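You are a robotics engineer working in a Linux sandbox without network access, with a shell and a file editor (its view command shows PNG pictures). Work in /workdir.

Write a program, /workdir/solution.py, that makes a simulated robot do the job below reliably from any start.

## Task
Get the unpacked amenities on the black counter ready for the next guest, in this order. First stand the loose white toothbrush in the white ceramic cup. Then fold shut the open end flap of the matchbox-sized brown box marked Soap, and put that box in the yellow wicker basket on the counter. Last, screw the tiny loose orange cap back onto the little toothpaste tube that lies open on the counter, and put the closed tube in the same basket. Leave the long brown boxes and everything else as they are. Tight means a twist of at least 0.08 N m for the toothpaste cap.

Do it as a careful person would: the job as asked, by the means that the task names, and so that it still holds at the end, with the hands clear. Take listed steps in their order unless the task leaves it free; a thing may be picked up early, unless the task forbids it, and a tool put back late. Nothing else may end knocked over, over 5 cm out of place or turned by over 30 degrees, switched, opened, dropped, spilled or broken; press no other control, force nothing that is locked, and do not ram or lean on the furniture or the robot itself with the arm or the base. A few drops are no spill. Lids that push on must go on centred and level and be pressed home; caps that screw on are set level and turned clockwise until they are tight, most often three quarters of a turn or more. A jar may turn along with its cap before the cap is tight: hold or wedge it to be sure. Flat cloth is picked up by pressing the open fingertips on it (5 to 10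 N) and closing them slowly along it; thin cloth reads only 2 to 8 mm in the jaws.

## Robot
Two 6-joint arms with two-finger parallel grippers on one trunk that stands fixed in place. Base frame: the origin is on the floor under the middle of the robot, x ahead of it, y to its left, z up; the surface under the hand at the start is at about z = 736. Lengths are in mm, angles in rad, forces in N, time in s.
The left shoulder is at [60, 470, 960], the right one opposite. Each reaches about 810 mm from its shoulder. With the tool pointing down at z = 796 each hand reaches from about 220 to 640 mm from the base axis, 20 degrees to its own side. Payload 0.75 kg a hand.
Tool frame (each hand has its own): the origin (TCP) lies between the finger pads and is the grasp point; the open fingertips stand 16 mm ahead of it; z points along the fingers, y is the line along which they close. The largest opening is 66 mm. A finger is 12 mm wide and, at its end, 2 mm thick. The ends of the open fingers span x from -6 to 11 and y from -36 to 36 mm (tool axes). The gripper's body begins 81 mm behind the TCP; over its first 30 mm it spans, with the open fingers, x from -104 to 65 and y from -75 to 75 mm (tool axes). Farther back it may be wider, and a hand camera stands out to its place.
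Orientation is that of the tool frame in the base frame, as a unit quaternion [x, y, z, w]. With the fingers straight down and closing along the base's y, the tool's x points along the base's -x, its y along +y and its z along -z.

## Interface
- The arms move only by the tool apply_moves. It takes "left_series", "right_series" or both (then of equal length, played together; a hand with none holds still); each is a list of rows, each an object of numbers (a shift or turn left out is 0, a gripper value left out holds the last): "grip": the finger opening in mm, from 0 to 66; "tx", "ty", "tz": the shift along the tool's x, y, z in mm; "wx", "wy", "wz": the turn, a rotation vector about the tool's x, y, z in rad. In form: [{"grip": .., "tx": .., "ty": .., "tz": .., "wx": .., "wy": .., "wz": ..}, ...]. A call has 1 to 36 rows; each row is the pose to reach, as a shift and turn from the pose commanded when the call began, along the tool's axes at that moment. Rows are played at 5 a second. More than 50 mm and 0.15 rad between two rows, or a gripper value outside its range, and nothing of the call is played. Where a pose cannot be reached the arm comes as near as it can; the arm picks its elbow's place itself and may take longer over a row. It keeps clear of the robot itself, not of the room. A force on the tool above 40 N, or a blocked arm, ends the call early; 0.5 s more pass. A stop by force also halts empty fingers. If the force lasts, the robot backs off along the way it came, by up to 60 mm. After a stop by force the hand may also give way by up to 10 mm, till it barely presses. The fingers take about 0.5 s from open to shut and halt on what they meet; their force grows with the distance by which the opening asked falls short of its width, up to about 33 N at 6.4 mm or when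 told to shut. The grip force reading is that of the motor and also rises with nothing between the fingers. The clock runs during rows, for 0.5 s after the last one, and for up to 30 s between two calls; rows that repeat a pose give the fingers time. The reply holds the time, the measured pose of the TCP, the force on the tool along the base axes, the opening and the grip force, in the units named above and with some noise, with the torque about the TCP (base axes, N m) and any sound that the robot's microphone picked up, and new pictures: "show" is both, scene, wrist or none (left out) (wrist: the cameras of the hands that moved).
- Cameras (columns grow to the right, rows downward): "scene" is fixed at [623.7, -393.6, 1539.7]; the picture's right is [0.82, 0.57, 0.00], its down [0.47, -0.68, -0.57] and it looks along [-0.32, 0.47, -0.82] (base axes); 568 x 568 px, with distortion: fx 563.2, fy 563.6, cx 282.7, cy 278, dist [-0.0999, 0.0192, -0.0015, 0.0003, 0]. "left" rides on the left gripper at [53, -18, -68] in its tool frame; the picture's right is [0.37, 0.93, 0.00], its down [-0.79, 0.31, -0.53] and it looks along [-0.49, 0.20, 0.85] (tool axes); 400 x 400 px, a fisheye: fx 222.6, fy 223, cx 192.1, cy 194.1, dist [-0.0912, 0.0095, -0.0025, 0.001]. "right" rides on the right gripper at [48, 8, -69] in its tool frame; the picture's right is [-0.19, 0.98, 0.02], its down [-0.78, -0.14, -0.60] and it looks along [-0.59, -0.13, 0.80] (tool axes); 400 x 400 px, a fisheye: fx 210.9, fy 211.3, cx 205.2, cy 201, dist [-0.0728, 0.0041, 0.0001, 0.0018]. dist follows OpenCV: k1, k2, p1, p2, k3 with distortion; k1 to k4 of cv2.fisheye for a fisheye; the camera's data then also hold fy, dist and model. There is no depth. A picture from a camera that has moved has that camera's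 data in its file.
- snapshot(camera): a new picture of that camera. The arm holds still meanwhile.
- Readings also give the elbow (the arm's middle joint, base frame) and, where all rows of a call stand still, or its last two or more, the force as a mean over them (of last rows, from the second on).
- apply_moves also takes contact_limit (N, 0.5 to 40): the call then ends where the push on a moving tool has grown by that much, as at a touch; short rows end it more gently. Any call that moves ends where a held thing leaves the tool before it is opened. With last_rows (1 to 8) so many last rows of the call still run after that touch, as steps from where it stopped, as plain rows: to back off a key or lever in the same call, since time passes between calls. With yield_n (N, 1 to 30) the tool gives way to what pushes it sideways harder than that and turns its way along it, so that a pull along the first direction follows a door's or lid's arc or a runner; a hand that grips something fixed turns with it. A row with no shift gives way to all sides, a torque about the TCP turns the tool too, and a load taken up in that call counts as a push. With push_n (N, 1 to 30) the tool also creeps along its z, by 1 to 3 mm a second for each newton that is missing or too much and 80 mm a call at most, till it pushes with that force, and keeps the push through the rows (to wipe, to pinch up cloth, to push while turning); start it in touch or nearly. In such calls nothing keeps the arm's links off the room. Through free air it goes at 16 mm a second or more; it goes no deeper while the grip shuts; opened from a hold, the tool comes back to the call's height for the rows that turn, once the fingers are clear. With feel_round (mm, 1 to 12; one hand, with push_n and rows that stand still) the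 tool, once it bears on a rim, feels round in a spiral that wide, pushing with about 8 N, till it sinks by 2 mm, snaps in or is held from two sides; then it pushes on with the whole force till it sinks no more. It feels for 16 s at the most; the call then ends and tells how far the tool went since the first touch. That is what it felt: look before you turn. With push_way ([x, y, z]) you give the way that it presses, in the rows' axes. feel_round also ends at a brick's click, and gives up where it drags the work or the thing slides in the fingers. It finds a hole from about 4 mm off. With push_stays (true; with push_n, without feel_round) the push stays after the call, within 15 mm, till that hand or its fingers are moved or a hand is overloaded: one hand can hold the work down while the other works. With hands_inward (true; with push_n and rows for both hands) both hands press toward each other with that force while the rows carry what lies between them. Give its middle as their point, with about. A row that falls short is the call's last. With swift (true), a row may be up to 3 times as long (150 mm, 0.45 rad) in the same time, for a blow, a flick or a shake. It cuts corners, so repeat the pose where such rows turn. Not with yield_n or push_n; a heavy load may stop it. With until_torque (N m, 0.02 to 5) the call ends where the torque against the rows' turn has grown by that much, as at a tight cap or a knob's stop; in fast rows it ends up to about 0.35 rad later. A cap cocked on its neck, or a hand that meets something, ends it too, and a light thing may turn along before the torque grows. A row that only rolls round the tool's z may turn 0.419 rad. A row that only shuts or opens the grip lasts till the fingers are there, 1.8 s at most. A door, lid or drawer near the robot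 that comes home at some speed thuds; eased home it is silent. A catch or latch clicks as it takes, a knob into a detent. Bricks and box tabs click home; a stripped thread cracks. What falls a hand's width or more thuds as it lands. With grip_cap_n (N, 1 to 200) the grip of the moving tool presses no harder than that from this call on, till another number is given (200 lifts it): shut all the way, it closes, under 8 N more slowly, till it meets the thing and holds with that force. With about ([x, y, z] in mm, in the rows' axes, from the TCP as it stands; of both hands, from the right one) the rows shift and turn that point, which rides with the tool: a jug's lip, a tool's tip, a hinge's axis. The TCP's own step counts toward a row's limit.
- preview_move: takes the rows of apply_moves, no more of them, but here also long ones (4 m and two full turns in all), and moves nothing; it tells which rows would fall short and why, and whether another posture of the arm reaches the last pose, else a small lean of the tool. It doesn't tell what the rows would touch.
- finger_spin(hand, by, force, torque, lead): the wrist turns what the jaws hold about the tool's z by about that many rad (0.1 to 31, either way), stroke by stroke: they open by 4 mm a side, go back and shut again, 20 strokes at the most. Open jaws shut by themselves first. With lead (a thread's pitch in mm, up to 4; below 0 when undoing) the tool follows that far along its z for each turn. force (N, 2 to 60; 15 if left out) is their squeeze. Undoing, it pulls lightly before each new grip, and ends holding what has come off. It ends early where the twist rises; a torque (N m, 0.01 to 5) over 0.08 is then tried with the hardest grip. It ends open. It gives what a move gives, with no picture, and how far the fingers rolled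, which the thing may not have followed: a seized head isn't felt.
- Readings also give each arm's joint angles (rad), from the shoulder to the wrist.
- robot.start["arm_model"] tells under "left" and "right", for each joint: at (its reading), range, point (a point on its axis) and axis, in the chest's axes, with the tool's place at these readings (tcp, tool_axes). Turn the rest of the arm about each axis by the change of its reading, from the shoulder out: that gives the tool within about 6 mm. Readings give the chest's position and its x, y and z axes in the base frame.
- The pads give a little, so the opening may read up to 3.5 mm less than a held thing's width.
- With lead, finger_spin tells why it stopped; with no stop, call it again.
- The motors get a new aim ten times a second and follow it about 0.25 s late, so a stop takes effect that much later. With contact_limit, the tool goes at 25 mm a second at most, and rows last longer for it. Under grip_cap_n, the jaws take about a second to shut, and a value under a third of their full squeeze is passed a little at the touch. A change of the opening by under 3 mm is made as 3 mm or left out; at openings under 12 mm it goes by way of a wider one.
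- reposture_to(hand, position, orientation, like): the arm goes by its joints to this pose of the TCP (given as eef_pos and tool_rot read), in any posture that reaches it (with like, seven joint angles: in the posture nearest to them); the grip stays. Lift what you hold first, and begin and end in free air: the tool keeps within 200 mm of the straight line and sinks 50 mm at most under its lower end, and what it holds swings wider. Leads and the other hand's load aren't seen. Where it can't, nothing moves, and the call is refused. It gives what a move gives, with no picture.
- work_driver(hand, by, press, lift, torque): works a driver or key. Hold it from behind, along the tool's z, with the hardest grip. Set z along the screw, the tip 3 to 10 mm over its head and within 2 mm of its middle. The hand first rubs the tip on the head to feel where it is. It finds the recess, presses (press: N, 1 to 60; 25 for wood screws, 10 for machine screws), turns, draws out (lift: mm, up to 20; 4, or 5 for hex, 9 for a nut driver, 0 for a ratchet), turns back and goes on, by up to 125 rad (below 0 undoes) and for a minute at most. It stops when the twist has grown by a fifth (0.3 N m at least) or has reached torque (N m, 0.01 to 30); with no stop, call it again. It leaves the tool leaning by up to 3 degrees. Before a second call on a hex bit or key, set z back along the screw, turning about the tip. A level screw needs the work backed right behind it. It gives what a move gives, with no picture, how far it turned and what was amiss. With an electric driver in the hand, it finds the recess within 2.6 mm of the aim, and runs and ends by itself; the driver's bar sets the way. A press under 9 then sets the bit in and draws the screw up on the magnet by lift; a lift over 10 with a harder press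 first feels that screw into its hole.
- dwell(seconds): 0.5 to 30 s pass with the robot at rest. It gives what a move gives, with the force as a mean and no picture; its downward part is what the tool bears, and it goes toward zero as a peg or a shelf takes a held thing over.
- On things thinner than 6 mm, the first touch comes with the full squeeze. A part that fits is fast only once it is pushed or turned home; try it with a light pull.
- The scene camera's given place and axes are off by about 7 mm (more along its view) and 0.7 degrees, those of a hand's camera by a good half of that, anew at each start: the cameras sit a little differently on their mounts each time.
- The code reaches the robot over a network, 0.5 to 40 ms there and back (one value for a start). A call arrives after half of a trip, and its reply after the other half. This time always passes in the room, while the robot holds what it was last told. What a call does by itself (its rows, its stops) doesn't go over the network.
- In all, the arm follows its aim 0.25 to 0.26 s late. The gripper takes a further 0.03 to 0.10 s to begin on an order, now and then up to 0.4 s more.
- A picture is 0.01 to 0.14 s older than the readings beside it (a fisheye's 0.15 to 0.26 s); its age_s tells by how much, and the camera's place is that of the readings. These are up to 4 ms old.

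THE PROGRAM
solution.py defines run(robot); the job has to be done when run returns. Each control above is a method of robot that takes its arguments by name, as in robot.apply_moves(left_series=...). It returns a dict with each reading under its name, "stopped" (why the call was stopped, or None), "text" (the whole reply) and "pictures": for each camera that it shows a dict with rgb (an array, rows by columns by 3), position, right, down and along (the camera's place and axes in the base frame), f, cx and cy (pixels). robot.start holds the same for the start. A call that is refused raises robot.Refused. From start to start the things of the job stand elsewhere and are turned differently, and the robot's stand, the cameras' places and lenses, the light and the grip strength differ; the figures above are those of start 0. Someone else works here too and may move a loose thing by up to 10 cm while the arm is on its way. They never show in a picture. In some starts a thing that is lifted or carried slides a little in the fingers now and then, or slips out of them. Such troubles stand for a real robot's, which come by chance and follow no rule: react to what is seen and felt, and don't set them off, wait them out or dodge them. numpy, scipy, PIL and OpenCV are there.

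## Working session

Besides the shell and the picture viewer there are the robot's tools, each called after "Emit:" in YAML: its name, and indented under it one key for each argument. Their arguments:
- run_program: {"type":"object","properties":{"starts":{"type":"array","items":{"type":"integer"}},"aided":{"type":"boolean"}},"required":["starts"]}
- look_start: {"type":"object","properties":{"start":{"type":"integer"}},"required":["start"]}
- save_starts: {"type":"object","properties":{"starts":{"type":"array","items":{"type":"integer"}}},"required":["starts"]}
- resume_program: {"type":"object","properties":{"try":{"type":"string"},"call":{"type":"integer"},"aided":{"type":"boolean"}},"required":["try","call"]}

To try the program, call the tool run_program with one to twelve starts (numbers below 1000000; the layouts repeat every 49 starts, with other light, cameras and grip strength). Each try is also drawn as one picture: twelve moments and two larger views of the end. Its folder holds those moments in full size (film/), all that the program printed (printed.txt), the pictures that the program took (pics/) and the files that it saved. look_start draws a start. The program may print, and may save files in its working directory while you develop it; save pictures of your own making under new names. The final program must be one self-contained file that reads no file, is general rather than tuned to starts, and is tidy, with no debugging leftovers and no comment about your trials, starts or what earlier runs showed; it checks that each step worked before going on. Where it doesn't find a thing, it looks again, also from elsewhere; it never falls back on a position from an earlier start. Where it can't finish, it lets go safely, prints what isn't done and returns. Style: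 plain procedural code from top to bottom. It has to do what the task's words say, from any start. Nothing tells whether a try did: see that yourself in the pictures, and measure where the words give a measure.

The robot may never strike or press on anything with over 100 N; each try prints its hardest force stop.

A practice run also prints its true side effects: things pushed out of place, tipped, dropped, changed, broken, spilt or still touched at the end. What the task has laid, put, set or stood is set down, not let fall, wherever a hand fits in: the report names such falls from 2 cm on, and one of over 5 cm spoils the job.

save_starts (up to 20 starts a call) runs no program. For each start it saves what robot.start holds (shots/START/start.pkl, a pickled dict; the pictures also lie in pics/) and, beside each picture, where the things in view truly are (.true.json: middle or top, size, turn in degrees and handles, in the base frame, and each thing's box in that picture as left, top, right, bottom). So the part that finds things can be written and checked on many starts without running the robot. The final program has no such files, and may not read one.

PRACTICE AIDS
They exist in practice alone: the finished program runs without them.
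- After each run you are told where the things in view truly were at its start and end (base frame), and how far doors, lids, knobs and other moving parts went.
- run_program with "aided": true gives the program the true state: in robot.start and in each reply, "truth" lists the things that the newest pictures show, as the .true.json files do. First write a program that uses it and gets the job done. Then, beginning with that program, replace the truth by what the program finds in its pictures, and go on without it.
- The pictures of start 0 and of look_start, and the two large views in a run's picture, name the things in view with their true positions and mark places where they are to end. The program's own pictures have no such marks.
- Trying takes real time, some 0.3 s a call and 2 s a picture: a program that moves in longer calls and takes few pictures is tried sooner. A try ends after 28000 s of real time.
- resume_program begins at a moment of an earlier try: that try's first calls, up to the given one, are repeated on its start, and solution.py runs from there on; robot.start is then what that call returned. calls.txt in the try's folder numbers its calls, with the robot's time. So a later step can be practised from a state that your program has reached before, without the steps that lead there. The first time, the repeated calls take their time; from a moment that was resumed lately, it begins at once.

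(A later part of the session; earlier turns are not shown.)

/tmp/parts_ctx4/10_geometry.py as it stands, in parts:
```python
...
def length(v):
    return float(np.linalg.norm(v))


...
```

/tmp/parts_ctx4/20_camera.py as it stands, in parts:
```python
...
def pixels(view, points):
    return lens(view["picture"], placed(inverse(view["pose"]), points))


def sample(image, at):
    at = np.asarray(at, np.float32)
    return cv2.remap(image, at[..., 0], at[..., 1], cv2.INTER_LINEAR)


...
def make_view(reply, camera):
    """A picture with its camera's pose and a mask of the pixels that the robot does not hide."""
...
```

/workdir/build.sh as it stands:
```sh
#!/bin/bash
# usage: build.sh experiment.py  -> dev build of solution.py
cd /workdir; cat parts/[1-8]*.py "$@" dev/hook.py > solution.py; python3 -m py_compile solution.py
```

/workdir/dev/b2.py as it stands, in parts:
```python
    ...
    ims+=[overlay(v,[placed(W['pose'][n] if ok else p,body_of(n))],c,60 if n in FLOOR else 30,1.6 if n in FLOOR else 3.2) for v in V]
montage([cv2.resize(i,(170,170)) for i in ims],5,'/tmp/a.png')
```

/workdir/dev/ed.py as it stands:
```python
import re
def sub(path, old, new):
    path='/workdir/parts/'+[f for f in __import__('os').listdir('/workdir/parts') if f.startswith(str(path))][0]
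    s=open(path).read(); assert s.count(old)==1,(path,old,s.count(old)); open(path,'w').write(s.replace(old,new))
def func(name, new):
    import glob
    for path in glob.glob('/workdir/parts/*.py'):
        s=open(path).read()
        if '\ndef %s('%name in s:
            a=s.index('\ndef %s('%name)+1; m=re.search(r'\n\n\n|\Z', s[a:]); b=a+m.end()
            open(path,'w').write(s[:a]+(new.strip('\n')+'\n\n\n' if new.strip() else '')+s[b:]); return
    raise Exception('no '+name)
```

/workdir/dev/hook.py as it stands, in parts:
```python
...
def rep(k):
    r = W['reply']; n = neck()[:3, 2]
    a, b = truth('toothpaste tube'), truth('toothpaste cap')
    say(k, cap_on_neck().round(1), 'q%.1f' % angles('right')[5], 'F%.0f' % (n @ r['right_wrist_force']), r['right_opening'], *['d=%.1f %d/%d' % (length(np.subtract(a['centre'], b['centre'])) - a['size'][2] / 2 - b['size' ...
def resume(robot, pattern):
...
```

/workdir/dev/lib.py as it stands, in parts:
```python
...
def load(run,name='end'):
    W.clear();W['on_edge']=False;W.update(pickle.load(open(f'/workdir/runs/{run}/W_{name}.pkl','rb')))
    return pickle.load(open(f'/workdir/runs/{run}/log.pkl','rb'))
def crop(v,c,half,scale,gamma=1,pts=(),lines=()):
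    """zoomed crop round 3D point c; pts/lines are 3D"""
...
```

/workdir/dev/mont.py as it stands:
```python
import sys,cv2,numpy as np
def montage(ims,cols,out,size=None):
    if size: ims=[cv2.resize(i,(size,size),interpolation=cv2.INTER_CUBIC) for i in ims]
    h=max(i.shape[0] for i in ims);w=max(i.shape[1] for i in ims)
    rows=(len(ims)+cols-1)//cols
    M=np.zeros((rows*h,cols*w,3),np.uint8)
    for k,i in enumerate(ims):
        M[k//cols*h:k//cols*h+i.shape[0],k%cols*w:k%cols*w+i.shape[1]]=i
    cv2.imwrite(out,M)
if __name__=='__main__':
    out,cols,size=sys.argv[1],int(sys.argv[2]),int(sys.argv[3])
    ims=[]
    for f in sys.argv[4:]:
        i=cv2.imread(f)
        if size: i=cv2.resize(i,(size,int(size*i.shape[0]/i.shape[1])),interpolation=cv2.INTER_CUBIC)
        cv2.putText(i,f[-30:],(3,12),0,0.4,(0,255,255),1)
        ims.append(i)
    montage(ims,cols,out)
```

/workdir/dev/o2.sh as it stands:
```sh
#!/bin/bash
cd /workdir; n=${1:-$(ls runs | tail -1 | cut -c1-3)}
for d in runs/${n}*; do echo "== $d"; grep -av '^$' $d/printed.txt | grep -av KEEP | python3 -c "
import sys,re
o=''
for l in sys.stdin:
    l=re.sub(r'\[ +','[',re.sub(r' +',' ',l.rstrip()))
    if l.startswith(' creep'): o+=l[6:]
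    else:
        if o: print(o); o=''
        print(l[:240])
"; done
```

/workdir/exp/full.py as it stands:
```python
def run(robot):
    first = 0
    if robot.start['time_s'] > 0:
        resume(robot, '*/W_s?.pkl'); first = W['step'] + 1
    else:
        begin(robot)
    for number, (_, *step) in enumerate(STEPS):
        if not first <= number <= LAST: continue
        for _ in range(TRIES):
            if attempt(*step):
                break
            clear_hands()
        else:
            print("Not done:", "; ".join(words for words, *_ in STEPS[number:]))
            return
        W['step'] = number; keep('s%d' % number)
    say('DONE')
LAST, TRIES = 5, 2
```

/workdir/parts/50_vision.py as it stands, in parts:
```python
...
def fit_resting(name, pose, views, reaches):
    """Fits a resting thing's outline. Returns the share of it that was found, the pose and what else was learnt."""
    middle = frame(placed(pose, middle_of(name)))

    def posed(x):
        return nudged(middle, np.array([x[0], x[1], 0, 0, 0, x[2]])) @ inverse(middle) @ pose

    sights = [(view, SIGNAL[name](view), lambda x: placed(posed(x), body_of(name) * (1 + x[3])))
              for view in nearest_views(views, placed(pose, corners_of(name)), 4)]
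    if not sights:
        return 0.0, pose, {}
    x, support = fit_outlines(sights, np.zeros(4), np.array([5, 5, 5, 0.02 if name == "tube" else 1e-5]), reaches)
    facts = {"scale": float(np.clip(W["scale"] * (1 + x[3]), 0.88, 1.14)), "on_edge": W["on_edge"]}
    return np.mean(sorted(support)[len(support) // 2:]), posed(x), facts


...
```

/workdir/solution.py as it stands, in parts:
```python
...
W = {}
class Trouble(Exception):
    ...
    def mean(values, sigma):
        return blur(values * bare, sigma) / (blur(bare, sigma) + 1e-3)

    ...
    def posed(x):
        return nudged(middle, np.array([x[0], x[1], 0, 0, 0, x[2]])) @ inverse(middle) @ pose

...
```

```bash
cd /workdir && cat dev/bench.py dev/lib.py && ls runs | tail -30 && time python3 dev/bench.py tube 044 2>&1 | tail -40
```

```text
# bench.py names [runglob]: whole-area find on every parked/hover glance, against truth
import os;os.environ['OMP_NUM_THREADS']='1';os.environ['OPENBLAS_NUM_THREADS']='1'
exec(open('/workdir/dev/lib.py').read());cv2.setNumThreads(1)
TRUE={'brush':'toothbrush','tube':'toothpaste tube','cap':'toothpaste cap','box':'soap box','cup':'toothbrush cup','basket':'counter basket'}
def cache(run):
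    f='/tmp/bench_%s.pkl'%run
    if not os.path.exists(f):
        L=load(run);S=[]
        for i,(_,k,r) in enumerate(L):
            if i and len(r['pictures'])==3 and 'truth' in r: S.append((i,[make_view(r,c) for c in ('scene',*HANDS)],{n:truth(r,t) for n,t in TRUE.items()}))
        pickle.dump((dict(W),S),open(f,'wb'))
    w,S=pickle.load(open(f,'rb'));W.clear();W.update(w);W['on_edge']=False;return S
def one(run):
    S=cache(run);out=[];basket=W['pose'].get('basket');scale=W['scale']
    for i,V,T in S:
        for n in sys.argv[1].split(','):
            t=T[n]
            if not t or (n not in FLOOR and t['centre'][2]>W['counter']+21): continue
            if n=='cap' and t['tilt']>10: continue
            W['pose']={'basket':basket} if n!='basket' and basket is not None else {};W['folded']=W['on_edge']=False;W['scale']=scale;W['debug']=0
            ok=find(n,V,np.array(t['centre']) if floor_at(n,np.array(t['centre'])) else None);parked=all(V[0]['hands'][h][0][2,3]>W['counter']+240 for h in HANDS)
            out.append((run,i,n,ok,(placed(W['pose'][n],middle_of(n))-t['centre'])[:2] if ok else None,parked,W['debug'],W['debug2'],W['on_edge']))
    return out
if __name__=='__main__':
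    from multiprocessing import Pool
    runs=sorted(p.split('/')[-2] for g in (sys.argv[2:] or ['028','033','037','039','044']) for p in glob.glob('/workdir/runs/%s*/W_end.pkl'%g))
    for R in Pool(2).imap(one,runs):
        if not R: continue
        E=np.array([r[4] for r in R if r[3] and length(r[4])<25] or [[0,0]]);m=np.median(E,0)
        bad=['%d%s%s:%s'%(r[1],'P'*r[5],r[2][:3],'%d'%length(r[4]-m) if r[3] else '-') for r in R if not r[3] or length(r[4]-m)>7]
        print(R[0][0],len(R),*[n[:2]+'%.2f'%min([r[7][0] for r in R if r[2]==n and r[5] and r[3]] or [0]) for n in sys.argv[1].split(',')],'|',*bad,*['E%d%s'%(r[1],r[6]) for r in R if r[8]])
import glob,pickle,sys,time,json,os
for f in sorted(glob.glob('/workdir/parts/*.py')): exec(compile(open(f).read(),f,'exec'))
sys.path.insert(0,'/workdir/dev')
from mont import montage
np.set_printoptions(suppress=True,linewidth=200,precision=2)
def offline(start):
    W.clear();W['arm']={h:read_arm(start,h) for h in HANDS};W['errors']={'left':np.zeros(len(ARM_SPREAD)),'right':np.zeros(len(ARM_SPREAD)),'scene':np.zeros(6)};W['counter']=736.;W['reply']=start
def truth(r,name):
    for t in r['truth']:
        if t['name']==name and 'centre' in t: return t
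def aims(L):
    A={h:read_pose(L[0][2],h) for h in HANDS};out=[]
    for n,k,r in L:
        for h in HANDS:
            if h+'_series' in k and n=='apply_moves':
                w=k[h+'_series'][-1];v=[w.get(a,0) for a in ROW_KEYS];A[h]=read_pose(r,h) if r['stopped'] else A[h]@frame(v[:3],turn(v[3:]))
        out.append(dict(A))
    return out
def load(run,name='end'):
    W.clear();W['on_edge']=False;W.update(pickle.load(open(f'/workdir/runs/{run}/W_{name}.pkl','rb')))
    return pickle.load(open(f'/workdir/runs/{run}/log.pkl','rb'))
def crop(v,c,half,scale,gamma=1,pts=(),lines=()):
    """zoomed crop round 3D point c; pts/lines are 3D"""
    u=pixels(v,np.array(c,float)) if len(c)==3 else np.array(c,float);n=int(2*half*scale)
    M=np.array([[scale,0,n/2-scale*u[0]],[0,scale,n/2-scale*u[1]]])
    im=cv2.warpAffine(v['picture']['rgb'][...,::-1].copy(),M,(n,n),flags=cv2.INTER_CUBIC)
    im=(255*(im/255.)**gamma).astype(np.uint8)
    f=lambda P:np.round((pixels(v,np.array(P,float))-u)*scale+n/2).astype(np.int32)
    for p in (f(pts) if len(pts) else ()):cv2.circle(im,tuple(map(int,p)),1,(0,0,255),-1)
    for l in lines:cv2.polylines(im,[f(l)],False,(0,255,0),1)
    return im
def allviews(L,n=None):
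    return [dict(make_view(r,c),i=i) for i,(_,_,r) in enumerate(L[:n]) for c in r['pictures'] if 'time_s' in r]
def show(t): return (255*np.clip(t[...,::-1]/6,0,1)**.7).astype(np.uint8)
def jac(h,q):
    P=forward(h,q);return np.array([np.r_[(forward(h,q+s)[:3,3]-P[:3,3])/1000,turn_of(forward(h,q+s)[:3,:3]@P[:3,:3].T)]*1e5 for s in np.eye(6)*1e-5]).T
def taus(r,h):
    return jac(h,read_angles(r,h)).T@np.r_[r.get(h+'_mean force',r[h+'_wrist_force']),r[h+'_wrist_torque']]
def overlay(v,bodies,c,half,scale,gamma=.7):
    pts=[outline(v,b)[0]@b.reshape(-1,3) for b in bodies]
    return crop(v,c,half,scale,gamma,pts=np.concatenate(pts))
COL=[(255,0,0),(0,160,0),(0,0,255),(200,0,200),(0,170,220),(180,180,0),(0,0,0),(120,120,120)]
def plot(Y,w=1000,h=260,lo=None,hi=None):
    Y=np.array(Y,float);lo=Y.min() if lo is None else lo;hi=Y.max() if hi is None else hi;im=np.full((h,w,3),255,np.uint8)
    cv2.line(im,(0,int((hi)/(hi-lo)*(h-1))),(w,int((hi)/(hi-lo)*(h-1))),(220,220,220))
    for k,y in enumerate(Y.T):cv2.polylines(im,[np.c_[np.linspace(0,w-1,len(y)),(hi-y)/(hi-lo)*(h-1)].astype(np.int32)],False,COL[k%8],1,cv2.LINE_AA)
    cv2.putText(im,'%.2f..%.2f'%(lo,hi),(3,12),0,.4,(0,0,0));return im
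033_start2
033_start7
033_start8
033_start9
034_start2
035_start8
036_start2
037_start10
037_start12
037_start13
037_start15
037_start16
037_start5
038_start5
039_start10
039_start12
039_start16
039_start5
040_start12
041_start12
042_start12
043_start10
044_start0
044_start1
044_start11
044_start17
044_start18
044_start2
044_start61
044_start7
044_start0 14 tu1.05 |
044_start1 14 tu1.03 |
044_start11 16 tu1.04 |
044_start17 15 tu0.93 |
044_start18 14 tu0.80 |
044_start2 16 tu0.87 |
044_start61 7 tu1.02 |
044_start7 14 tu0.91 |
real	0m29.673s
user	0m53.156s
sys	0m0.437s
```

```bash
cd /workdir && python3 - <<'E'
exec(open('dev/ed.py').read())
sub(50,'''    return np.mean(sorted(support)[len(support) // 2:]), posed(x), facts''','''    return np.mean(sorted(support)[len(support) // 2:]) - 0.04 * (name == "tube" and W["on_edge"]), posed(x), facts''')
E
./build.sh exp/full.py; wc solution.py
```

```text
 1671  9500 72875 solution.py
```

Emit:
run_program:
  starts: [0,11,61,3,4,6,8,9]
  aided: true

```text
start 0: the program ran to its end; ended at 386 s after 176 calls; force stops 0; side effects: none; picture: runs/045_start0/film.png
truly, at the start (base frame, mm): toothbrush middle [408.0, -126.0, 743.0], turned -18.0 degrees; toothbrush cup top [565.0, -154.0, 742.0], turned -86.0 degrees; right end flap middle [313.0, 146.0, 757.0], turned to 121.2 degrees (shut 0.0, open 165.0); soap box middle [317.0, 180.0, 744.0], turned -97.0 degrees; counter basket middle [539.0, 101.0, 771.0], turned 82.0 degrees; toothpaste tube middle [339.0, -27.0, 743.0], turned 4.0 degrees; toothpaste cap middle [310.0, -42.0, 742.0], turned -67.0 degrees; shampoo bottle cap middle [585.0, 262.0, 804.0], turned -46.0 degrees; toothbrush cup middle [565.0, -154.0, 786.0], turned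 -86.0 degrees; body wash bottle cap middle [595.0, 323.0, 804.0], turned -58.0 degrees; small shampoo bottle middle [585.0, 262.0, 772.0], turned -46.0 degrees; lotion bottle cap middle [576.0, 392.0, 804.0], turned -55.0 degrees
truly, at the end (base frame, mm): toothbrush middle [580.0, -157.0, 824.0], turned -2.0 degrees; toothbrush cup top [565.0, -154.0, 742.0], turned -86.0 degrees; soap box middle [529.0, 128.0, 751.0], turned 61.0 degrees; counter basket middle [539.0, 101.0, 771.0], turned 82.0 degrees; toothpaste tube middle [531.0, 76.0, 750.0], turned 87.0 degrees; shampoo bottle cap middle [585.0, 262.0, 804.0], turned -46.0 degrees; toothbrush cup middle [565.0, -154.0, 786.0], turned -86.0 degrees; body wash bottle cap middle [595.0, 323.0, 804.0], turned -58.0 degrees; left end flap middle [517.0, 106.0, 751.0], turned to -0.0 degrees (shut 0.0, open 165.0); lotion bottle cap middle [576.0, 392.0, 804.0], turned -55.0 degrees; small shampoo bottle middle [585.0, 262.0, 772.0], turned -46.0 degrees; small body wash bottle middle [595.0, 323.0, 772.0], turned -58.0 degrees; small steel bin middle [597.0, -411.0, 816.0], turned -86.0 degrees; small lotion bottle middle [576.0, 392.0, 772.0], turned -55.0 degrees; toothpaste cap middle [563.0, 75.0, 750.0], turned 87.0 degrees; comb box middle [651.0, -182.0, 742.0], turned 92.0 degrees
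truly, parts that move: right end flap turns from 0 (shut) to 165 (open) degrees: 121.2 at the start, -0 to 121.2 on the way, -0 at the end; left end flap turns from 0 (shut) to 165 (open) degrees: -0 at the start, -0 to -0 on the way, -0 at the end; spray bottle trigger turns from 0 (shut) to 20 (open) degrees: -0 at the start, -0 to -0 on the way, -0 at the end; left end flap turns from 0 (shut) to 165 (open) degrees: -0 at the start, -0 to -0 on the way, -0 at the end; left end flap turns from 0 (shut) to 165 (open) degrees: -0 at the start, -0 to -0 on the way, -0 at the end; left end flap turns from 0 (shut) to 165 (open) degrees: -0 at the start, -0 to -0 on the way, -0 at the end

start 11: the program ran to its end; ended at 505 s after 235 calls; force stops 0; side effects: none; picture: runs/045_start11/film.png
truly, at the start (base frame, mm): toothbrush middle [381.0, -254.0, 739.0], turned 4.0 degrees; toothbrush cup top [604.0, -304.0, 739.0], turned -77.0 degrees; right end flap middle [396.0, 30.0, 756.0], turned to 147.4 degrees (shut 0.0, open 165.0); soap box middle [404.0, 59.0, 741.0], turned -105.0 degrees; counter basket middle [557.0, -76.0, 768.0], turned -97.0 degrees; toothpaste tube middle [397.0, -141.0, 740.0], turned -3.0 degrees; toothbrush cup middle [604.0, -304.0, 783.0], turned -77.0 degrees; soap bar middle [404.0, 59.0, 740.0], turned -105.0 degrees; left end flap middle [411.0, 84.0, 740.0], turned to -0.0 degrees (shut 0.0, open 165.0); toothpaste cap middle [360.0, -160.0, 739.0], turned -128.0 degrees; small steel bin middle [646.0, -544.0, 817.0], turned -124.0 degrees; comb box middle [688.0, -325.0, 739.0], turned 84.0 degrees; left end flap middle [699.0, -230.0, 738.0], turned to -0.0 degrees (shut 0.0, open 165.0);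 travel dental kit box middle [759.0, -334.0, 743.0], turned -93.0 degrees
truly, at the end (base frame, mm): toothbrush middle [619.0, -307.0, 819.0], turned -14.0 degrees; toothbrush cup top [604.0, -304.0, 739.0], turned -77.0 degrees; right end flap middle [572.0, -111.0, 747.0], turned to -0.0 degrees (shut 0.0, open 165.0); soap box middle [548.0, -104.0, 748.0], turned -16.0 degrees; counter basket middle [557.0, -76.0, 768.0], turned -97.0 degrees; toothpaste tube middle [573.0, -50.0, 747.0], turned -45.0 degrees; left end flap middle [523.0, -97.0, 747.0], turned to -0.0 degrees (shut 0.0, open 165.0); toothbrush cup middle [604.0, -304.0, 783.0], turned -77.0 degrees; toothpaste cap middle [550.0, -73.0, 747.0], turned -45.0 degrees; lotion bottle cap middle [664.0, 242.0, 801.0], turned -36.0 degrees; small lotion bottle middle [664.0, 242.0, 769.0], turned -36.0 degrees; shampoo bottle cap middle [664.0, 119.0, 801.0], turned -80.0 degrees
truly, parts that move: right end flap turns from 0 (shut) to 165 (open) degrees: 147.4 at the start, -0 to 147.4 on the way, -0 at the end; left end flap turns from 0 (shut) to 165 (open) degrees: -0 at the start, -0 to -0 on the way, -0 at the end; left end flap turns from 0 (shut) to 165 (open) degrees: -0 at the start, -0 to -0 on the way, -0 at the end; left end flap turns from 0 (shut) to 165 (open) degrees: -0 at the start, -0 to -0 on the way, -0 at the end; right end flap turns from 0 (shut) to 165 (open) degrees: 147.4 at the start, 147.4 to 147.4 on the way, 147.4 at the end; right end flap turns from 0 (shut) to 165 (open) degrees: -0 at the start, -0 to -0 on the way, -0 at the end; middle drawer slides from 0 (shut) to 380 (open) mm: 0 at the start, 0 to 0 on the way, 0 at the end; top drawer slides from 0 (shut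) to 380 (open) mm: 0 at the start, 0 to 0 on the way, 0 at the end

start 61: the program ran to its end; ended at 333 s after 134 calls; force stops 0; side effects: none; picture: runs/045_start61/film.png
truly, at the start (base frame, mm): toothbrush middle [467.0, -112.0, 747.0], turned 100.0 degrees; toothbrush cup top [627.0, -225.0, 747.0], turned -84.0 degrees; right end flap middle [386.0, 103.0, 763.0], turned to 141.7 degrees (shut 0.0, open 165.0); soap box middle [379.0, 134.0, 749.0], turned -78.0 degrees; counter basket middle [595.0, 19.0, 776.0], turned -92.0 degrees; toothpaste tube middle [404.0, -79.0, 747.0], turned 3.0 degrees; soap bar middle [379.0, 134.0, 748.0], turned -78.0 degrees; toothpaste cap middle [375.0, -114.0, 746.0], turned -49.0 degrees; shampoo bottle cap middle [650.0, 212.0, 809.0], turned -83.0 degrees; toothbrush cup middle [627.0, -225.0, 791.0], turned -84.0 degrees; body wash bottle cap middle [649.0, 275.0, 809.0], turned -22.0 degrees; small shampoo bottle middle [650.0, 212.0, 777.0], turned -83.0 degrees; lotion bottle cap middle [633.0, 324.0, 809.0], turned -80.0 degrees; small body wash bottle middle [649.0, 275.0, 777.0], turned -22.0 degrees
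truly, at the end (base frame, mm): 
truly, parts that move: right end flap turns from 0 (shut) to 165 (open) degrees: 141.7 at the start, -0 to 141.7 on the way, -0 at the end; left end flap turns from 0 (shut) to 165 (open) degrees: -0 at the start, -0 to -0 on the way, -0 at the end; left end flap turns from 0 (shut) to 165 (open) degrees: -0 at the start, -0 to -0 on the way, -0 at the end; left end flap turns from 0 (shut) to 165 (open) degrees: -0 at the start, -0 to -0 on the way, -0 at the end; spray bottle trigger turns from 0 (shut) to 20 (open) degrees: -0 at the start, -0 to -0 on the way, -0 at the end; right end flap turns from 0 (shut) to 165 (open) degrees: -0 at the start, -0 to -0 on the way, -0 at the end; right end flap turns from 0 (shut) to 165 (open) degrees: -0 at the start, -0 to -0 on the way, -0 at the end

start 3: the program ran to its end; ended at 453 s after 211 calls; force stops 0; side effects: none; picture: runs/045_start3/film.png
truly, at the start (base frame, mm): toothbrush middle [451.0, -185.0, 735.0], turned 15.0 degrees; toothbrush cup top [624.0, -279.0, 735.0], turned -79.0 degrees; right end flap middle [385.0, 44.0, 752.0], turned to 143.4 degrees (shut 0.0, open 165.0); soap box middle [394.0, 74.0, 737.0], turned -107.0 degrees; counter basket middle [572.0, -6.0, 764.0], turned -11.0 degrees; toothpaste tube middle [405.0, -120.0, 735.0], turned -1.0 degrees; toothpaste cap middle [366.0, -148.0, 734.0], turned -115.0 degrees; left end flap middle [401.0, 98.0, 736.0], turned to -0.0 degrees (shut 0.0, open 165.0); toothbrush cup middle [624.0, -279.0, 779.0], turned -79.0 degrees; shampoo bottle cap middle [671.0, 139.0, 797.0], turned -146.0 degrees; lotion bottle cap middle [652.0, 282.0, 797.0], turned -54.0 degrees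; body wash bottle cap middle [683.0, 217.0, 797.0], turned -125.0 degrees; small shampoo bottle middle [671.0, 139.0, 765.0], turned -146.0 degrees
truly, at the end (base frame, mm): toothbrush middle [640.0, -281.0, 815.0], turned -10.0 degrees; toothbrush cup top [624.0, -279.0, 735.0], turned -79.0 degrees; right end flap middle [528.0, -18.0, 743.0], turned to -0.0 degrees (shut 0.0, open 165.0); soap box middle [542.0, 4.0, 744.0], turned -122.0 degrees; counter basket middle [571.0, -7.0, 764.0], turned -11.0 degrees; toothpaste tube middle [540.0, -49.0, 742.0], turned 104.0 degrees; toothpaste cap middle [512.0, -56.0, 742.0], turned -76.0 degrees; toothbrush cup middle [624.0, -279.0, 779.0], turned -79.0 degrees; lotion bottle cap middle [652.0, 282.0, 797.0], turned -54.0 degrees; left end flap middle [555.0, 25.0, 743.0], turned to -0.0 degrees (shut 0.0, open 165.0); small lotion bottle middle [652.0, 282.0, 765.0], turned -54.0 degrees; body wash bottle cap middle [683.0, 217.0, 797.0], turned -125.0 degrees; shampoo bottle cap middle [671.0, 139.0, 797.0], turned -146.0 degrees
truly, parts that move: right end flap turns from 0 (shut) to 165 (open) degrees: 143.4 at the start, -0 to 143.4 on the way, -0 at the end; left end flap turns from 0 (shut) to 165 (open) degrees: -0 at the start, -0 to -0 on the way, -0 at the end; left end flap turns from 0 (shut) to 165 (open) degrees: -0 at the start, -0 to -0 on the way, -0 at the end; left end flap turns from 0 (shut) to 165 (open) degrees: -0 at the start, -0 to -0 on the way, -0 at the end; right end flap turns from 0 (shut) to 165 (open) degrees: 143.4 at the start, 143.4 to 143.4 on the way, 143.4 at the end; right end flap turns from 0 (shut) to 165 (open) degrees: -0 at the start, -0 to -0 on the way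, -0 at the end; spray bottle trigger turns from 0 (shut) to 20 (open) degrees: -0 at the start, -0 to -0 on the way, -0 at the end; left end flap turns from 0 (shut) to 165 (open) degrees: -0 at the start, -0 to -0 on the way, -0 at the end

start 4: the program ran to its end; ended at 483 s after 236 calls; force stops 0; side effects: none; picture: runs/045_start4/film.png
truly, at the start (base frame, mm): toothbrush middle [344.0, -160.0, 734.0], turned 14.0 degrees; right end flap middle [369.0, 75.0, 751.0], turned to 146.7 degrees (shut 0.0, open 165.0); soap box middle [367.0, 105.0, 736.0], turned -86.0 degrees; counter basket middle [571.0, -43.0, 763.0], turned -2.0 degrees; toothpaste tube middle [358.0, -98.0, 734.0], turned -2.0 degrees; toothpaste cap middle [318.0, -117.0, 733.0], turned -140.0 degrees; toothbrush cup middle [556.0, -242.0, 778.0], turned -100.0 degrees; shampoo bottle cap middle [626.0, 159.0, 796.0], turned -127.0 degrees; lotion bottle cap middle [628.0, 284.0, 796.0], turned -123.0 degrees; small shampoo bottle middle [626.0, 159.0, 764.0], turned -127.0 degrees; body wash bottle cap middle [654.0, 227.0, 796.0], turned -71.0 degrees
truly, at the end (base frame, mm): toothbrush middle [571.0, -245.0, 816.0], turned 2.0 degrees; toothbrush cup top [556.0, -242.0, 734.0], turned -100.0 degrees; right end flap middle [537.0, -27.0, 742.0], turned to -0.0 degrees (shut 0.0, open 165.0); soap box middle [543.0, -51.0, 743.0], turned 104.0 degrees; counter basket middle [571.0, -43.0, 763.0], turned -2.0 degrees; toothpaste tube middle [591.0, -12.0, 741.0], turned -61.0 degrees; toothbrush cup middle [556.0, -242.0, 778.0], turned -100.0 degrees; lotion bottle cap middle [628.0, 284.0, 796.0], turned -123.0 degrees; shampoo bottle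 cap middle [626.0, 159.0, 796.0], turned -127.0 degrees; left end flap middle [549.0, -76.0, 742.0], turned to -0.0 degrees (shut 0.0, open 165.0); small lotion bottle middle [628.0, 284.0, 764.0], turned -123.0 degrees; body wash bottle cap middle [654.0, 227.0, 796.0], turned -71.0 degrees; small shampoo bottle middle [626.0, 159.0, 764.0], turned -127.0 degrees; small body wash bottle middle [654.0, 227.0, 764.0], turned -71.0 degrees; toothpaste cap middle [564.0, -27.0, 741.0], turned -61.0 degrees; comb box middle [645.0, -285.0, 733.0], turned 92.0 degrees
truly, parts that move: right end flap turns from 0 (shut) to 165 (open) degrees: 146.7 at the start, -0 to 146.7 on the way, -0 at the end; right end flap turns from 0 (shut) to 165 (open) degrees: 146.7 at the start, 146.7 to 146.7 on the way, 146.7 at the end; left end flap turns from 0 (shut) to 165 (open) degrees: -0 at the start, -0 to -0 on the way, -0 at the end; right end flap turns from 0 (shut) to 165 (open) degrees: -0 at the start, -0 to -0 on the way, -0 at the end; left end flap turns from 0 (shut) to 165 (open) degrees: -0 at the start, -0 to -0 on the way, -0 at the end; left end flap turns from 0 (shut) to 165 (open) degrees: -0 at the start, -0 to -0 on the way, -0 at the end; spray bottle trigger turns from 0 (shut) to 20 (open) degrees: -0 at the start, -0 to -0 on the way, -0 at the end; left end flap turns from 0 (shut) to 165 (open) degrees: -0 at the start, -0 to -0 on the way, -0 at the end

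start 6: the program ran to its end; ended at 495 s after 232 calls; force stops 0; side effects: none; picture: runs/045_start6/film.png
truly, at the start (base frame, mm): toothbrush middle [374.0, -133.0, 750.0], turned -148.0 degrees; toothbrush cup top [554.0, -174.0, 749.0], turned -97.0 degrees; right end flap middle [331.0, 138.0, 762.0], turned to 111.4 degrees (shut 0.0, open 165.0); soap box middle [334.0, 172.0, 751.0], turned -96.0 degrees; counter basket middle [499.0, 41.0, 778.0], turned -90.0 degrees; toothpaste tube middle [338.0, -33.0, 750.0], turned 1.0 degrees; left end flap middle [336.0, 197.0, 751.0], turned to -0.0 degrees (shut 0.0, open 165.0); toothpaste cap middle [309.0, -60.0, 749.0], turned -53.0 degrees; shampoo bottle cap middle [604.0, 229.0, 811.0], turned -85.0 degrees; toothbrush cup middle [554.0, -174.0, 793.0], turned -97.0 degrees; small shampoo bottle middle [604.0, 229.0, 779.0], turned -85.0 degrees; body wash bottle cap middle [610.0, 317.0, 811.0], turned -115.0 degrees; lotion bottle cap middle [600.0, 374.0, 811.0], turned -119.0 degrees; small body wash bottle middle [610.0, 317.0, 779.0], turned -115.0 degrees; small lotion bottle middle [600.0, 374.0, 779.0], turned -119.0 degrees
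truly, at the end (base frame, mm): toothbrush middle [570.0, -175.0, 829.0], turned -5.0 degrees; toothbrush cup top [554.0, -174.0, 749.0], turned -97.0 degrees; right end flap middle [513.0, 76.0, 758.0], turned to -0.0 degrees (shut 0.0, open 165.0); soap box middle [488.0, 69.0, 758.0], turned 15.0 degrees; counter basket middle [499.0, 41.0, 778.0], turned -90.0 degrees; toothpaste tube middle [309.0, 75.0, 750.0], turned -15.0 degrees; toothpaste cap middle [441.0, 119.0, 749.0], turned 123.0 degrees; toothbrush cup middle [554.0, -174.0, 793.0], turned -97.0 degrees; left end flap middle [464.0, 63.0, 758.0], turned to -0.0 degrees (shut 0.0, open 165.0); shampoo bottle cap middle [604.0, 229.0, 811.0], turned -85.0 degrees; body wash bottle cap middle [610.0, 317.0, 811.0], turned -115.0 degrees; small steel bin middle [578.0, -412.0, 835.0], turned -137.0 degrees; lotion bottle cap middle [600.0, 374.0, 811.0], turned -119.0 degrees; small shampoo bottle middle [604.0, 229.0, 779.0], turned -85.0 degrees; small body wash bottle middle [610.0, 317.0, 779.0], turned -115.0 degrees; small lotion bottle middle [600.0, 374.0, 779.0], turned -119.0 degrees
truly, parts that move: right end flap turns from 0 (shut) to 165 (open) degrees: 111.4 at the start, -0 to 111.4 on the way, -0 at the end; left end flap turns from 0 (shut) to 165 (open) degrees: -0 at the start, -0 to -0 on the way, -0 at the end; left end flap turns from 0 (shut) to 165 (open) degrees: -0 at the start, -0 to -0 on the way, -0 at the end; left end flap turns from 0 (shut) to 165 (open) degrees: -0 at the start, -0 to -0 on the way, -0 at the end; right end flap turns from 0 (shut) to 165 (open) degrees: 111.4 at the start, 111.4 to 111.4 on the way, 111.4 at the end; right end flap turns from 0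 (shut) to 165 (open) degrees: -0 at the start, -0 to -0 on the way, -0 at the end; spray bottle trigger turns from 0 (shut) to 20 (open) degrees: -0 at the start, -0 to -0 on the way, -0 at the end; right end flap turns from 0 (shut) to 165 (open) degrees: -0 at the start, -0 to -0 on the way, -0 at the end

start 8: the program ran to its end; ended at 364 s after 176 calls; force stops 0; side effects: none; picture: runs/045_start8/film.png
truly, at the start (base frame, mm): toothbrush middle [387.0, -154.0, 740.0], turned -8.0 degrees; toothbrush cup top [585.0, -196.0, 739.0], turned -100.0 degrees; right end flap middle [352.0, 120.0, 755.0], turned to 129.3 degrees (shut 0.0, open 165.0); soap box middle [345.0, 152.0, 741.0], turned -78.0 degrees; counter basket middle [524.0, 1.0, 768.0], turned -170.0 degrees; toothpaste tube middle [359.0, -57.0, 740.0], turned 4.0 degrees; toothpaste cap middle [324.0, -70.0, 739.0], turned -75.0 degrees; toothbrush cup middle [585.0, -196.0, 783.0], turned -100.0 degrees; shampoo bottle cap middle [589.0, 228.0, 801.0], turned -93.0 degrees; small shampoo bottle middle [589.0, 228.0, 769.0], turned -93.0 degrees; body wash bottle cap middle [600.0, 309.0, 801.0], turned -98.0 degrees; lotion bottle cap middle [595.0, 361.0, 801.0], turned -5.0 degrees; small body wash bottle middle [600.0, 309.0, 769.0], turned -98.0 degrees; comb box middle [668.0, -215.0, 739.0], turned 96.0 degrees; small lotion bottle middle [595.0, 361.0, 769.0], turned -5.0 degrees
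truly, at the end (base frame, mm): toothbrush middle [601.0, -196.0, 820.0], turned 5.0 degrees; toothbrush cup top [585.0, -196.0, 739.0], turned -100.0 degrees; right end flap middle [488.0, -40.0, 748.0], turned to -0.0 degrees (shut 0.0, open 165.0); soap box middle [506.0, -22.0, 748.0], turned -136.0 degrees; counter basket middle [524.0, 1.0, 768.0], turned -170.0 degrees; toothpaste tube middle [542.0, 20.0, 747.0], turned 31.0 degrees; shampoo bottle cap middle [589.0, 228.0, 801.0], turned -93.0 degrees; toothbrush cup middle [585.0, -196.0, 783.0], turned -100.0 degrees; body wash bottle cap middle [600.0, 309.0, 801.0], turned -98.0 degrees; lotion bottle cap middle [595.0, 361.0, 801.0], turned -5.0 degrees; small shampoo bottle middle [589.0, 228.0, 769.0], turned -93.0 degrees; small body wash bottle middle [600.0, 309.0, 769.0], turned -98.0 degrees; small lotion bottle middle [595.0, 361.0, 769.0], turned -5.0 degrees; toothpaste cap middle [558.0, -5.0, 747.0], turned -149.0 degrees; small steel bin middle [641.0, -435.0, 826.0], turned -37.0 degrees
truly, parts that move: right end flap turns from 0 (shut) to 165 (open) degrees: 129.3 at the start, -0 to 129.3 on the way, -0 at the end; left end flap turns from 0 (shut) to 165 (open) degrees: -0 at the start, -0 to -0 on the way, -0 at the end; left end flap turns from 0 (shut) to 165 (open) degrees: -0 at the start, -0 to -0 on the way, -0 at the end; left end flap turns from 0 (shut) to 165 (open) degrees: -0 at the start, -0 to -0 on the way, -0 at the end; right end flap turns from 0 (shut) to 165 (open) degrees: 129.3 at the start, 129.3 to 129.3 on the way, 129.3 at the end; right end flap turns from 0 (shut) to 165 (open) degrees: -0 at the start, -0 to -0 on the way, -0 at the end; spray bottle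 trigger turns from 0 (shut) to 20 (open) degrees: -0 at the start, -0 to -0 on the way, -0 at the end; left end flap turns from 0 (shut) to 165 (open) degrees: -0 at the start, -0 to -0 on the way, -0 at the end

start 9: the program ran to its end; ended at 501 s after 234 calls; force stops 0; side effects: none; picture: runs/045_start9/film.png
truly, at the start (base frame, mm): toothbrush middle [491.0, -163.0, 748.0], turned -175.0 degrees; toothbrush cup top [636.0, -241.0, 748.0], turned -100.0 degrees; right end flap middle [438.0, 77.0, 763.0], turned to 132.1 degrees (shut 0.0, open 165.0); soap box middle [435.0, 109.0, 750.0], turned -84.0 degrees; counter basket middle [602.0, -16.0, 777.0], turned -33.0 degrees; toothpaste tube middle [424.0, -90.0, 749.0], turned -4.0 degrees; toothpaste cap middle [387.0, -94.0, 748.0], turned -134.0 degrees; shampoo bottle cap middle [695.0, 168.0, 810.0], turned -58.0 degrees; toothbrush cup middle [636.0, -241.0, 792.0], turned -100.0 degrees; small shampoo bottle middle [695.0, 168.0, 778.0], turned -58.0 degrees; body wash bottle cap middle [707.0, 233.0, 810.0], turned -37.0 degrees; small body wash bottle middle [707.0, 233.0, 778.0], turned -37.0 degrees; lotion bottle cap middle [709.0, 288.0, 810.0], turned -50.0 degrees
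truly, at the end (base frame, mm): toothbrush middle [646.0, -229.0, 828.0], turned 51.0 degrees; toothbrush cup top [636.0, -241.0, 748.0], turned -100.0 degrees; right end flap middle [564.0, -14.0, 756.0], turned to -0.0 degrees (shut 0.0, open 165.0); soap box middle [583.0, 3.0, 757.0], turned -137.0 degrees; counter basket middle [603.0, -16.0, 777.0], turned -33.0 degrees; toothpaste tube middle [608.0, -37.0, 756.0], turned 134.0 degrees; toothbrush cup middle [636.0, -241.0, 792.0], turned -100.0 degrees; shampoo bottle cap middle [695.0, 168.0, 810.0], turned -58.0 degrees; body wash bottle cap middle [707.0, 233.0, 810.0], turned -37.0 degrees; top drawer middle [457.0, -336.0, 602.0], slid to 0.0 (shut 0.0, open 380.0); lotion bottle cap middle [709.0, 288.0, 810.0], turned -50.0 degrees
truly, parts that move: right end flap turns from 0 (shut) to 165 (open) degrees: 132.1 at the start, -0 to 132.1 on the way, -0 at the end; right end flap turns from 0 (shut) to 165 (open) degrees: 132.1 at the start, 132.1 to 132.1 on the way, 132.1 at the end; left end flap turns from 0 (shut) to 165 (open) degrees: -0 at the start, -0 to -0 on the way, -0 at the end; right end flap turns from 0 (shut) to 165 (open) degrees: -0 at the start, -0 to -0 on the way, -0 at the end; left end flap turns from 0 (shut) to 165 (open) degrees: -0 at the start, -0 to -0 on the way, -0 at the end; left end flap turns from 0 (shut) to 165 (open) degrees: -0 at the start, -0 to -0 on the way, -0 at the end; top drawer slides from 0 (shut) to 380 (open) mm: 0 at the start, 0 to 0 on the way, 0 at the end; left end flap turns from 0 (shut) to 165 (open) degrees: -0 at the start, -0 to -0 on the way, -0 at the end
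```

```bash
cd /workdir && dev/o2.sh 045 | grep -v '^ fit' | cut -c1-170
```

```text
== runs/045_start0
calibration 0.4145318106327075 26
 in cup 2.7846026
 flap -1.148794373419422
 [56] {'heard': 'click'}
[112 t=269] pushed [0. 0.] [-0.7 0.5 -2.7] q0.9 F15 10.6 d=-2.6 63/63
 T-7 T10 T14 T10 T0 fit [-0.4 0.3 0.4 -0.1 -0.2 -0. 0. -0.7 0. -0. 0. 0. ] [-0.05 0.02] [0.84 0.56 0.96 0.9 ]
[121 t=282] off -3.4 [-1.1 -3.6 14.9] q0.8 F-8 26.4 d=-3.5 63/63
 T-4 T-5 T15 T15 T11 T8 T16 T14 T11 T-3 T15 T16 T-2 T12 T12 fit [0.3 -0.2 -0.2 0.2 0.4 0. -0. -1.9 -0. -0. 0. 0. ] [-0.04 0.02] [0.75 0.57 0.96 0.93]
[145 t=319] off -5.3 [-1.4 -2.9 14.4] q0.8 F-8 26.4 d=-4.4 63/63
 T3 T1 T5 T30 T7 T31 T37 fit [-0.1 0.1 -0.1 -0.1 -0.1 -0. 0. -0.3 -0. -0. 0. 0. ] [-0.03 0.02] [0.8 0.59 0.96 0.95]
[161 t=344] off -5.6 [0.8 0.5 12.5] q0.8 F-12 26.4 d=-5.8 63/63
[176 t=386] DONE
== runs/045_start11
calibration 0.4541714615553599 26
[22 t=80] Trouble: the brush is not in the right hand
 in cup 2.9769576
 flap -0.6082777647976367
 [71] {'heard': 'click'}
[160 t=366] pushed [0. 0.] [-0.8 0.1 -2.6] q0.8 F15 10.5 d=-3.1 63/63
 T15 T12 T9 T18 T14 T4 fit [0.1 0.1 -0.2 0.3 0.1 0. -0. -0.7 0. 0. 0. 0. ] [-0.01 -0.01] [0.85 0.64 0.88 0.95]
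[170 t=380] off -3.3 [-3.3 -1.5 15.2] q0.7 F-14 25.5 d=-3.1 63/63
 T1 T4 T0 T12 T2 T15 T9 T11 T16 T6 T15 T1 T6 T1 T0 fit [-0.1 -0.1 0.1 -0.3 0.3 0. -0. -1.9 -0. 0. 0. -0. ] [-0.01 -0. ] [0.83 0.61 0.94 0.93]
[194 t=417] off -5.2 [-1.9 -3.6 14.7] q0.7 F-13 26.5 d=-5.8 64/64
 T17 T9 T23 T26 T23 fit [-0. 0.2 -0.4 -0.2 -0. 0. -0. -0.1 -0. 0. -0. -0. ] [-0.02 -0.01] [0.78 0.61 0.94 0.95]
[208 t=440] off -5.4 [1.7 0.4 13.1] q0.7 F-11 26.5 d=-5.8 64/64
[235 t=505] DONE
== runs/045_start3
calibration 0.44703547941691996 26
 in cup 0.5625
 in cup 3.0
 flap -0.8278405458836626
 [57] {'heard': 'click'}
[128 t=291] pushed [0. 0.] [-0.5 0.1 -1.9] q0.9 F15 9.5 d=-1.9 62/62
 T-3 T-2 T-2 T15 T11 fit [0.1 -0.2 -0.2 -0. -0.1 0. -0. -0.8 -0. -0. 0. 0. ] [-0.04 0.01] [0.85 0.55 0.9 0.92]
[137 t=304] off -2.7 [-2.7 -0.4 16.7] q0.8 F-13 25.5 d=-2.7 63/63
 T12 T0 T-1 T-3 T-1 T14 T7 T0 T13 T0 T10 T7 T13 T15 T7 fit [-0.2 0.3 0. 0.3 0.3 -0. 0. -1.4 -0. -0. -0. 0. ] [-0.02 -0.02] [0.77 0.57 0.95 0.95]
[161 t=340] off -4.1 [-3.2 -1.8 15.8] q0.8 F-12 26.5 d=-4.5 63/63
 T0 T0 T1 T-2 T-4 T16 T17 T21 T29 T28 fit [0.2 -0.3 0.2 -0.1 -0.1 -0. 0. -0.8 -0. -0. 0. 0. ] [-0.02 -0.01] [0.78 0.53 0.95 0.95]
[180 t=368] off -4.9 [0.2 -0.9 13.3] q0.8 F-14 26.5 d=-5.4 63/63
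[211 t=453] DONE
== runs/045_start4
calibration 0.37269639965537793 26
 in cup 2.4592867
 flap -0.4992235995442671
 [54] {'heard': 'click'}
 [73] {'stopped': 'stopped in row 6 (right hand): the held thing left the tool; t
[73 t=187] Trouble: stopped in row 6 (right hand): the held thing left the tool; the commanded pose is now the measured one
[140 t=320] pushed [0. 0.] [-0.4 0.8 0. ] q0.8 F12 9.8 d=0.2 62/63
[156 t=338] pushed [-0.3 0.1] [-0.6 0. -2.9] q0.8 F14 9.8 d=-3.4 63/62
 T17 T-4 T17 T16 T6 T2 fit [0.3 0.1 0.1 0.3 -0.1 -0. -0. -0.3 -0. -0. 0. 0. ] [-0.04 -0.02] [0.87 0.62 0.77 0.95]
[166 t=352] off -3.2 [1.2 -1.2 15. ] q0.7 F-9 25.8 d=-3.9 63/63
 T-1 T-2 T0 T8 T3 T4 T5 T0 T12 T17 T12 T16 T17 T14 T21 fit [-0. 0.1 -0.2 0.1 0. -0. 0. -1.6 0. -0. 0. 0. ] [-0.04 -0.03] [0.87 0.59 0.75 0.95]
[190 t=388] off -4.8 [-2.4 -3.1 15.7] q0.7 F-9 25.8 d=-5.2 63/63
 T-5 T17 T11 T29 T18 T17 T31 T7 T11 T32 fit [0.3 -0.3 0.1 0. 0.1 0. -0. -0.6 -0. -0. 0. 0. ] [-0.03 -0.02] [0.84 0.6 0.73 0.95]
[209 t=416] off -5.4 [-0.1 -1.6 13.6] q0.7 F-9 26.0 d=-6.1 63/63
[236 t=483] DONE
== runs/045_start6
calibration 0.3995425022175678 26
[21 t=75] Trouble: the brush is not in the right hand
 in cup 3.0
 flap -0.7264838247663616
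 [69] {'heard': 'click'}
[139 t=322] pushed [0. 0.] [-0.7 0.5 0.6] q0.9 F16 9.6 d=0.8 62/63
[154 t=340] pushed [-0.3 0.1] [-1.2 0.7 0.8] q0.9 F16 9.6 d=0.8 65/63
[168 t=358] pushed [0. -0.2] [-0.3 0. 0.5] q0.9 F16 9.6 d=-0.1 65/66
[182 t=375] pushed [0.4 0.2] [0.5 0.4 -1.8] q0.9 F13 9.6 d=-1.9 48/66
 T-1 T-2 T-1 T-6 T-6 roll [188] {'heard': 'thud'}
[191 t=388] Trouble: the cap has come off the neck
[219 t=461] Trouble: no hand can get at the cap
Not done: screwing the cap on the tube; putting the tube in the basket
== runs/045_start61
calibration 0.425073279466487 26
 in cup 3.0
 flap -0.35728139860562047
 [54] {'heard': 'click'}
 [93] {'stopped': 'stopped in row 9 (right hand): the held thing left the tool; t
[93 t=232] Trouble: stopped in row 9 (right hand): the held thing left the tool; the commanded pose is now the measured one
[121 t=300] Trouble: no hand can get at the cap
Not done: screwing the cap on the tube; putting the tube in the basket
== runs/045_start8
calibration 0.397137888020134 26
 in cup 2.9845243
 flap -0.4560298702812826
 [53] {'heard': 'click'}
[110 t=252] pushed [0. 0.] [-0.8 0.2 -2. ] q0.8 F16 9.4 d=-2.4 62/61
 T2 T-1 T4 T8 T0 T5 fit [-0.4 0.2 0.1 -0.3 -0.5 0. 0. -0.3 -0. 0. -0. -0. ] [-0.04 -0.01] [0.88 0.6 0.85 0.95]
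[120 t=265] off -2.3 [-0.9 -0.6 16.5] q0.7 F-9 26.6 d=-3.2 62/62
 T-2 T-8 T6 T14 T12 T15 T-2 T10 T-4 T13 T17 T17 T14 T18 T8 fit [0.2 -0.5 -0.1 -0. 0.3 -0. 0. -1.7 0. -0. 0. 0. ] [-0.04 -0.01] [0.85 0.62 0.88 0.95]
[144 t=301] off -4.0 [-3.3 -2.2 16.6] q0.7 F-8 25.6 d=-4.6 63/63
 T1 T17 T15 T18 T11 T-1 T19 T31 T31 T9 T29 fit [0.2 0.1 -0.1 0.3 -0. 0. -0. -0.8 -0. 0. -0. -0. ] [-0.04 -0.01] [0.83 0.6 0.85 0.95]
[164 t=332] off -4.8 [-1.5 -1.4 14.4] q0.7 F-13 25.6 d=-5.5 63/63
[176 t=364] DONE
== runs/045_start9
calibration 0.4070480385287089 26
 in cup 2.6303759
 flap 0.3908309395286964
[46 t=132] Trouble: the flap still stands open
 flap -0.3983607426976832
 [73] {'heard': 'click'}
[145 t=326] pushed [0. 0.] [-0.7 -0.4 -1.5] q0.8 F16 10.6 d=-1.8 65/65
 T-2 T5 T-2 T1 T21 T-3 fit [0.6 0.2 0.3 1.3 -1.6 0. -0. -0.8 0. 0. -0. -0. ] [-0.03 -0.02] [0.76 0.54 0.86 0.95]
[155 t=340] off -2.3 [-2.7 -0.7 16.9] q0.6 F-7 25.8 d=-3.1 65/65
 T15 T14 T0 T-3 T-6 T15 T-3 T20 T15 T11 T19 T0 T-3 T13 T12 fit [0.7 -0.1 0. -0.8 -1.4 -0. 0. -2. -0. 0. -0. -0. ] [-0.01 -0.01] [0.74 0.43 0.96 0.95]
[179 t=376] off -4.3 [-4.8 -2. 15.8] q0.6 F-11 25.6 d=-4.5 65/65
 T8 T14 T-2 T14 T3 T0 T-1 T6 T34 T17 T27 T20 fit [0.7 -0.2 -0.1 -0.6 -2. 0. -0. -1.3 0. 0. -0. -0. ] [-0.01 -0.01] [0.7 0.32 0.89 0.95]
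[200 t=408] off -5.6 [-1.3 -1.4 13.8] q0.7 F-13 25.8 d=-5.4 65/65
[234 t=502] DONE
```

```bash
cd /workdir && cat dev/h.py; python3 dev/h.py 045_start61 "toothpaste cap" 84 134; python3 dev/h.py 045_start61 "toothpaste tube" 110 134;  python3 dev/h.py 045_start6 "toothpaste cap" 180 232; python3 dev/h.py 045_start6 toothbrush 12 30; python3 dev/h.py 045_start11 toothbrush 12 30
```

```text
# h.py run name first last: true pose of a thing per picture call, in the nearest tool's axes
exec(open('/workdir/dev/lib.py').read())
L=load(sys.argv[1]);name=sys.argv[2]
for i,(_,k,r) in enumerate(L):
    t=truth(r,name)
    if t and r['pictures'] and int(sys.argv[3])<=i<=int(sys.argv[4]):
        P={h:true_pose(h,read_angles(r,h)) for h in HANDS};h=min(HANDS,key=lambda h:length(P[h][:3,3]-t['centre']))
        print(i,np.array(t['centre']).astype(int),t['yaw'],t.get('tilt'),h[0],placed(inverse(P[h]),t['centre']).round(0),r[h+'_opening'])
90 [353  -1 880] 179.0 63 r [ 2.  1. 14.] 10.3
92 [352  -3 877] -163.0 63 r [ 1.  2. 14.] 10.3
182 [347  23 857] 172.0 66 r [ 1. -3. 13.] 9.6
191 [441 119 749] 123.0 90 l [-122.  -91.   14.] 10.9
207 [441 119 749] 123.0 90 l [ -8. -31. 321.] 66.0
208 [441 119 749] 123.0 90 l [ -8. -31. 321.] 66.0
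211 [441 119 749] 123.0 90 l [ -60. -145.   58.] 66.0
212 [441 119 749] 123.0 90 l [ -49. -145.   32.] 66.0
213 [441 119 749] 123.0 90 l [ -40. -145.   15.] 31.9
12 [ 374 -133  750] -148.0 0 r [ 45.  60. 276.] 66.0
13 [ 374 -133  750] -148.0 0 r [ 45.  60. 276.] 66.0
15 [ 374 -133  750] -148.0 0 r [-21.   1.  78.] 66.0
16 [ 287 -136  750] -147.0 0 r [56. 45. 50.] 66.0
17 [ 287 -136  750] -147.0 0 r [55. 44. 30.] 30.0
27 [ 287 -136  750] -147.0 0 r [104. 103. 240.] 65.8
29 [ 287 -136  750] -147.0 0 r [-18.   1.  78.] 65.8
30 [ 287 -136  750] -147.0 0 r [-20.   1.  50.] 65.8
12 [ 381 -254  739] 4.0 0 r [126. -53. 245.] 65.9
13 [ 381 -254  739] 4.0 0 r [126. -53. 245.] 65.9
16 [ 381 -254  739] 4.0 0 r [-11.   2.  92.] 65.9
17 [ 314 -194  739] 2.0 0 r [-79. -64.  85.] 65.9
18 [ 314 -194  739] 2.0 0 r [-86. -64.  66.] 30.0
29 [ 314 -194  739] 2.0 0 r [110.  39. 234.] 65.8
```

```bash
cd /workdir && ls runs/045_start61 runs/045_start61/film; python3 - <<'E'
exec(open('/workdir/dev/lib.py').read())
L=load('045_start61')
print(W['pose']['cap'][:3,3],W['counter'])
for i in range(86,100): print(i,L[i][2]['time_s'],L[i][2]['right_opening'],L[i][2].get('heard'),L[i][2]['stopped'],list(L[i][2]['pictures']))
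ims=[]
for i in (92,len(L)-1):
    while 'scene' not in L[i][2]['pictures']: i-=1
    print(i);v=make_view(L[i][2],'scene');ims.append(crop(v,[284,284],284,0.88,.7,pts=[W['pose']['cap'][:3,3]]))
montage(ims,2,'/tmp/a.png')
L=load('045_start6');ims=[]
for i in (191,207,208,211,212,213,218,219):
    for c in L[i][2]['pictures']:
        v=make_view(L[i][2],c);p=np.array([441,119,749.])
        u=pixels(v,p)
        if sample(v['free'],[[u]])[0,0]:
            h=25*v['picture']['f']/length(v['pose'][:3,3]-p);im=crop(v,p,h,80/h,.7);cv2.putText(im,'%d%s'%(i,c[0]),(3,12),0,.45,(0,255,255));ims.append(cv2.resize(im,(160,160)))
montage(ims,6,'/tmp/b.png')
E
```

```text
runs/045_start61:
W_end.pkl
W_s0.pkl
W_s1.pkl
W_s2.pkl
W_s3.pkl
calls.txt
film
film.png
log.pkl
pics
printed.txt
solution.py

runs/045_start61/film:
00_0s.png
01_26s.png
02_63s.png
03_84s.png
04_103s.png
05_115s.png
06_140s.png
07_167s.png
08_197s.png
09_239s.png
10_276s.png
11_333s.png
[376.35  36.25 741.16] 741.1601488933579
86 215.5 10.3 None None []
87 218.0 10.3 None None []
88 221.7 10.3 None None []
89 224.5 10.3 None None []
90 225.2 10.3 None None ['right', 'left']
91 228.3 10.3 None None []
92 229.1 10.3 None None ['right', 'left']
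93 232.0 0.0 thud stopped in row 9 (right hand): the held thing left the tool; the commanded pose is now the measured one []
94 233.3 16.1 None None []
95 236.2 16.1 None None []
96 239.2 16.1 None None []
97 243.7 66.0 None None []
98 246.2 66.0 None None []
99 250.9 66.0 None None []
78
113
```

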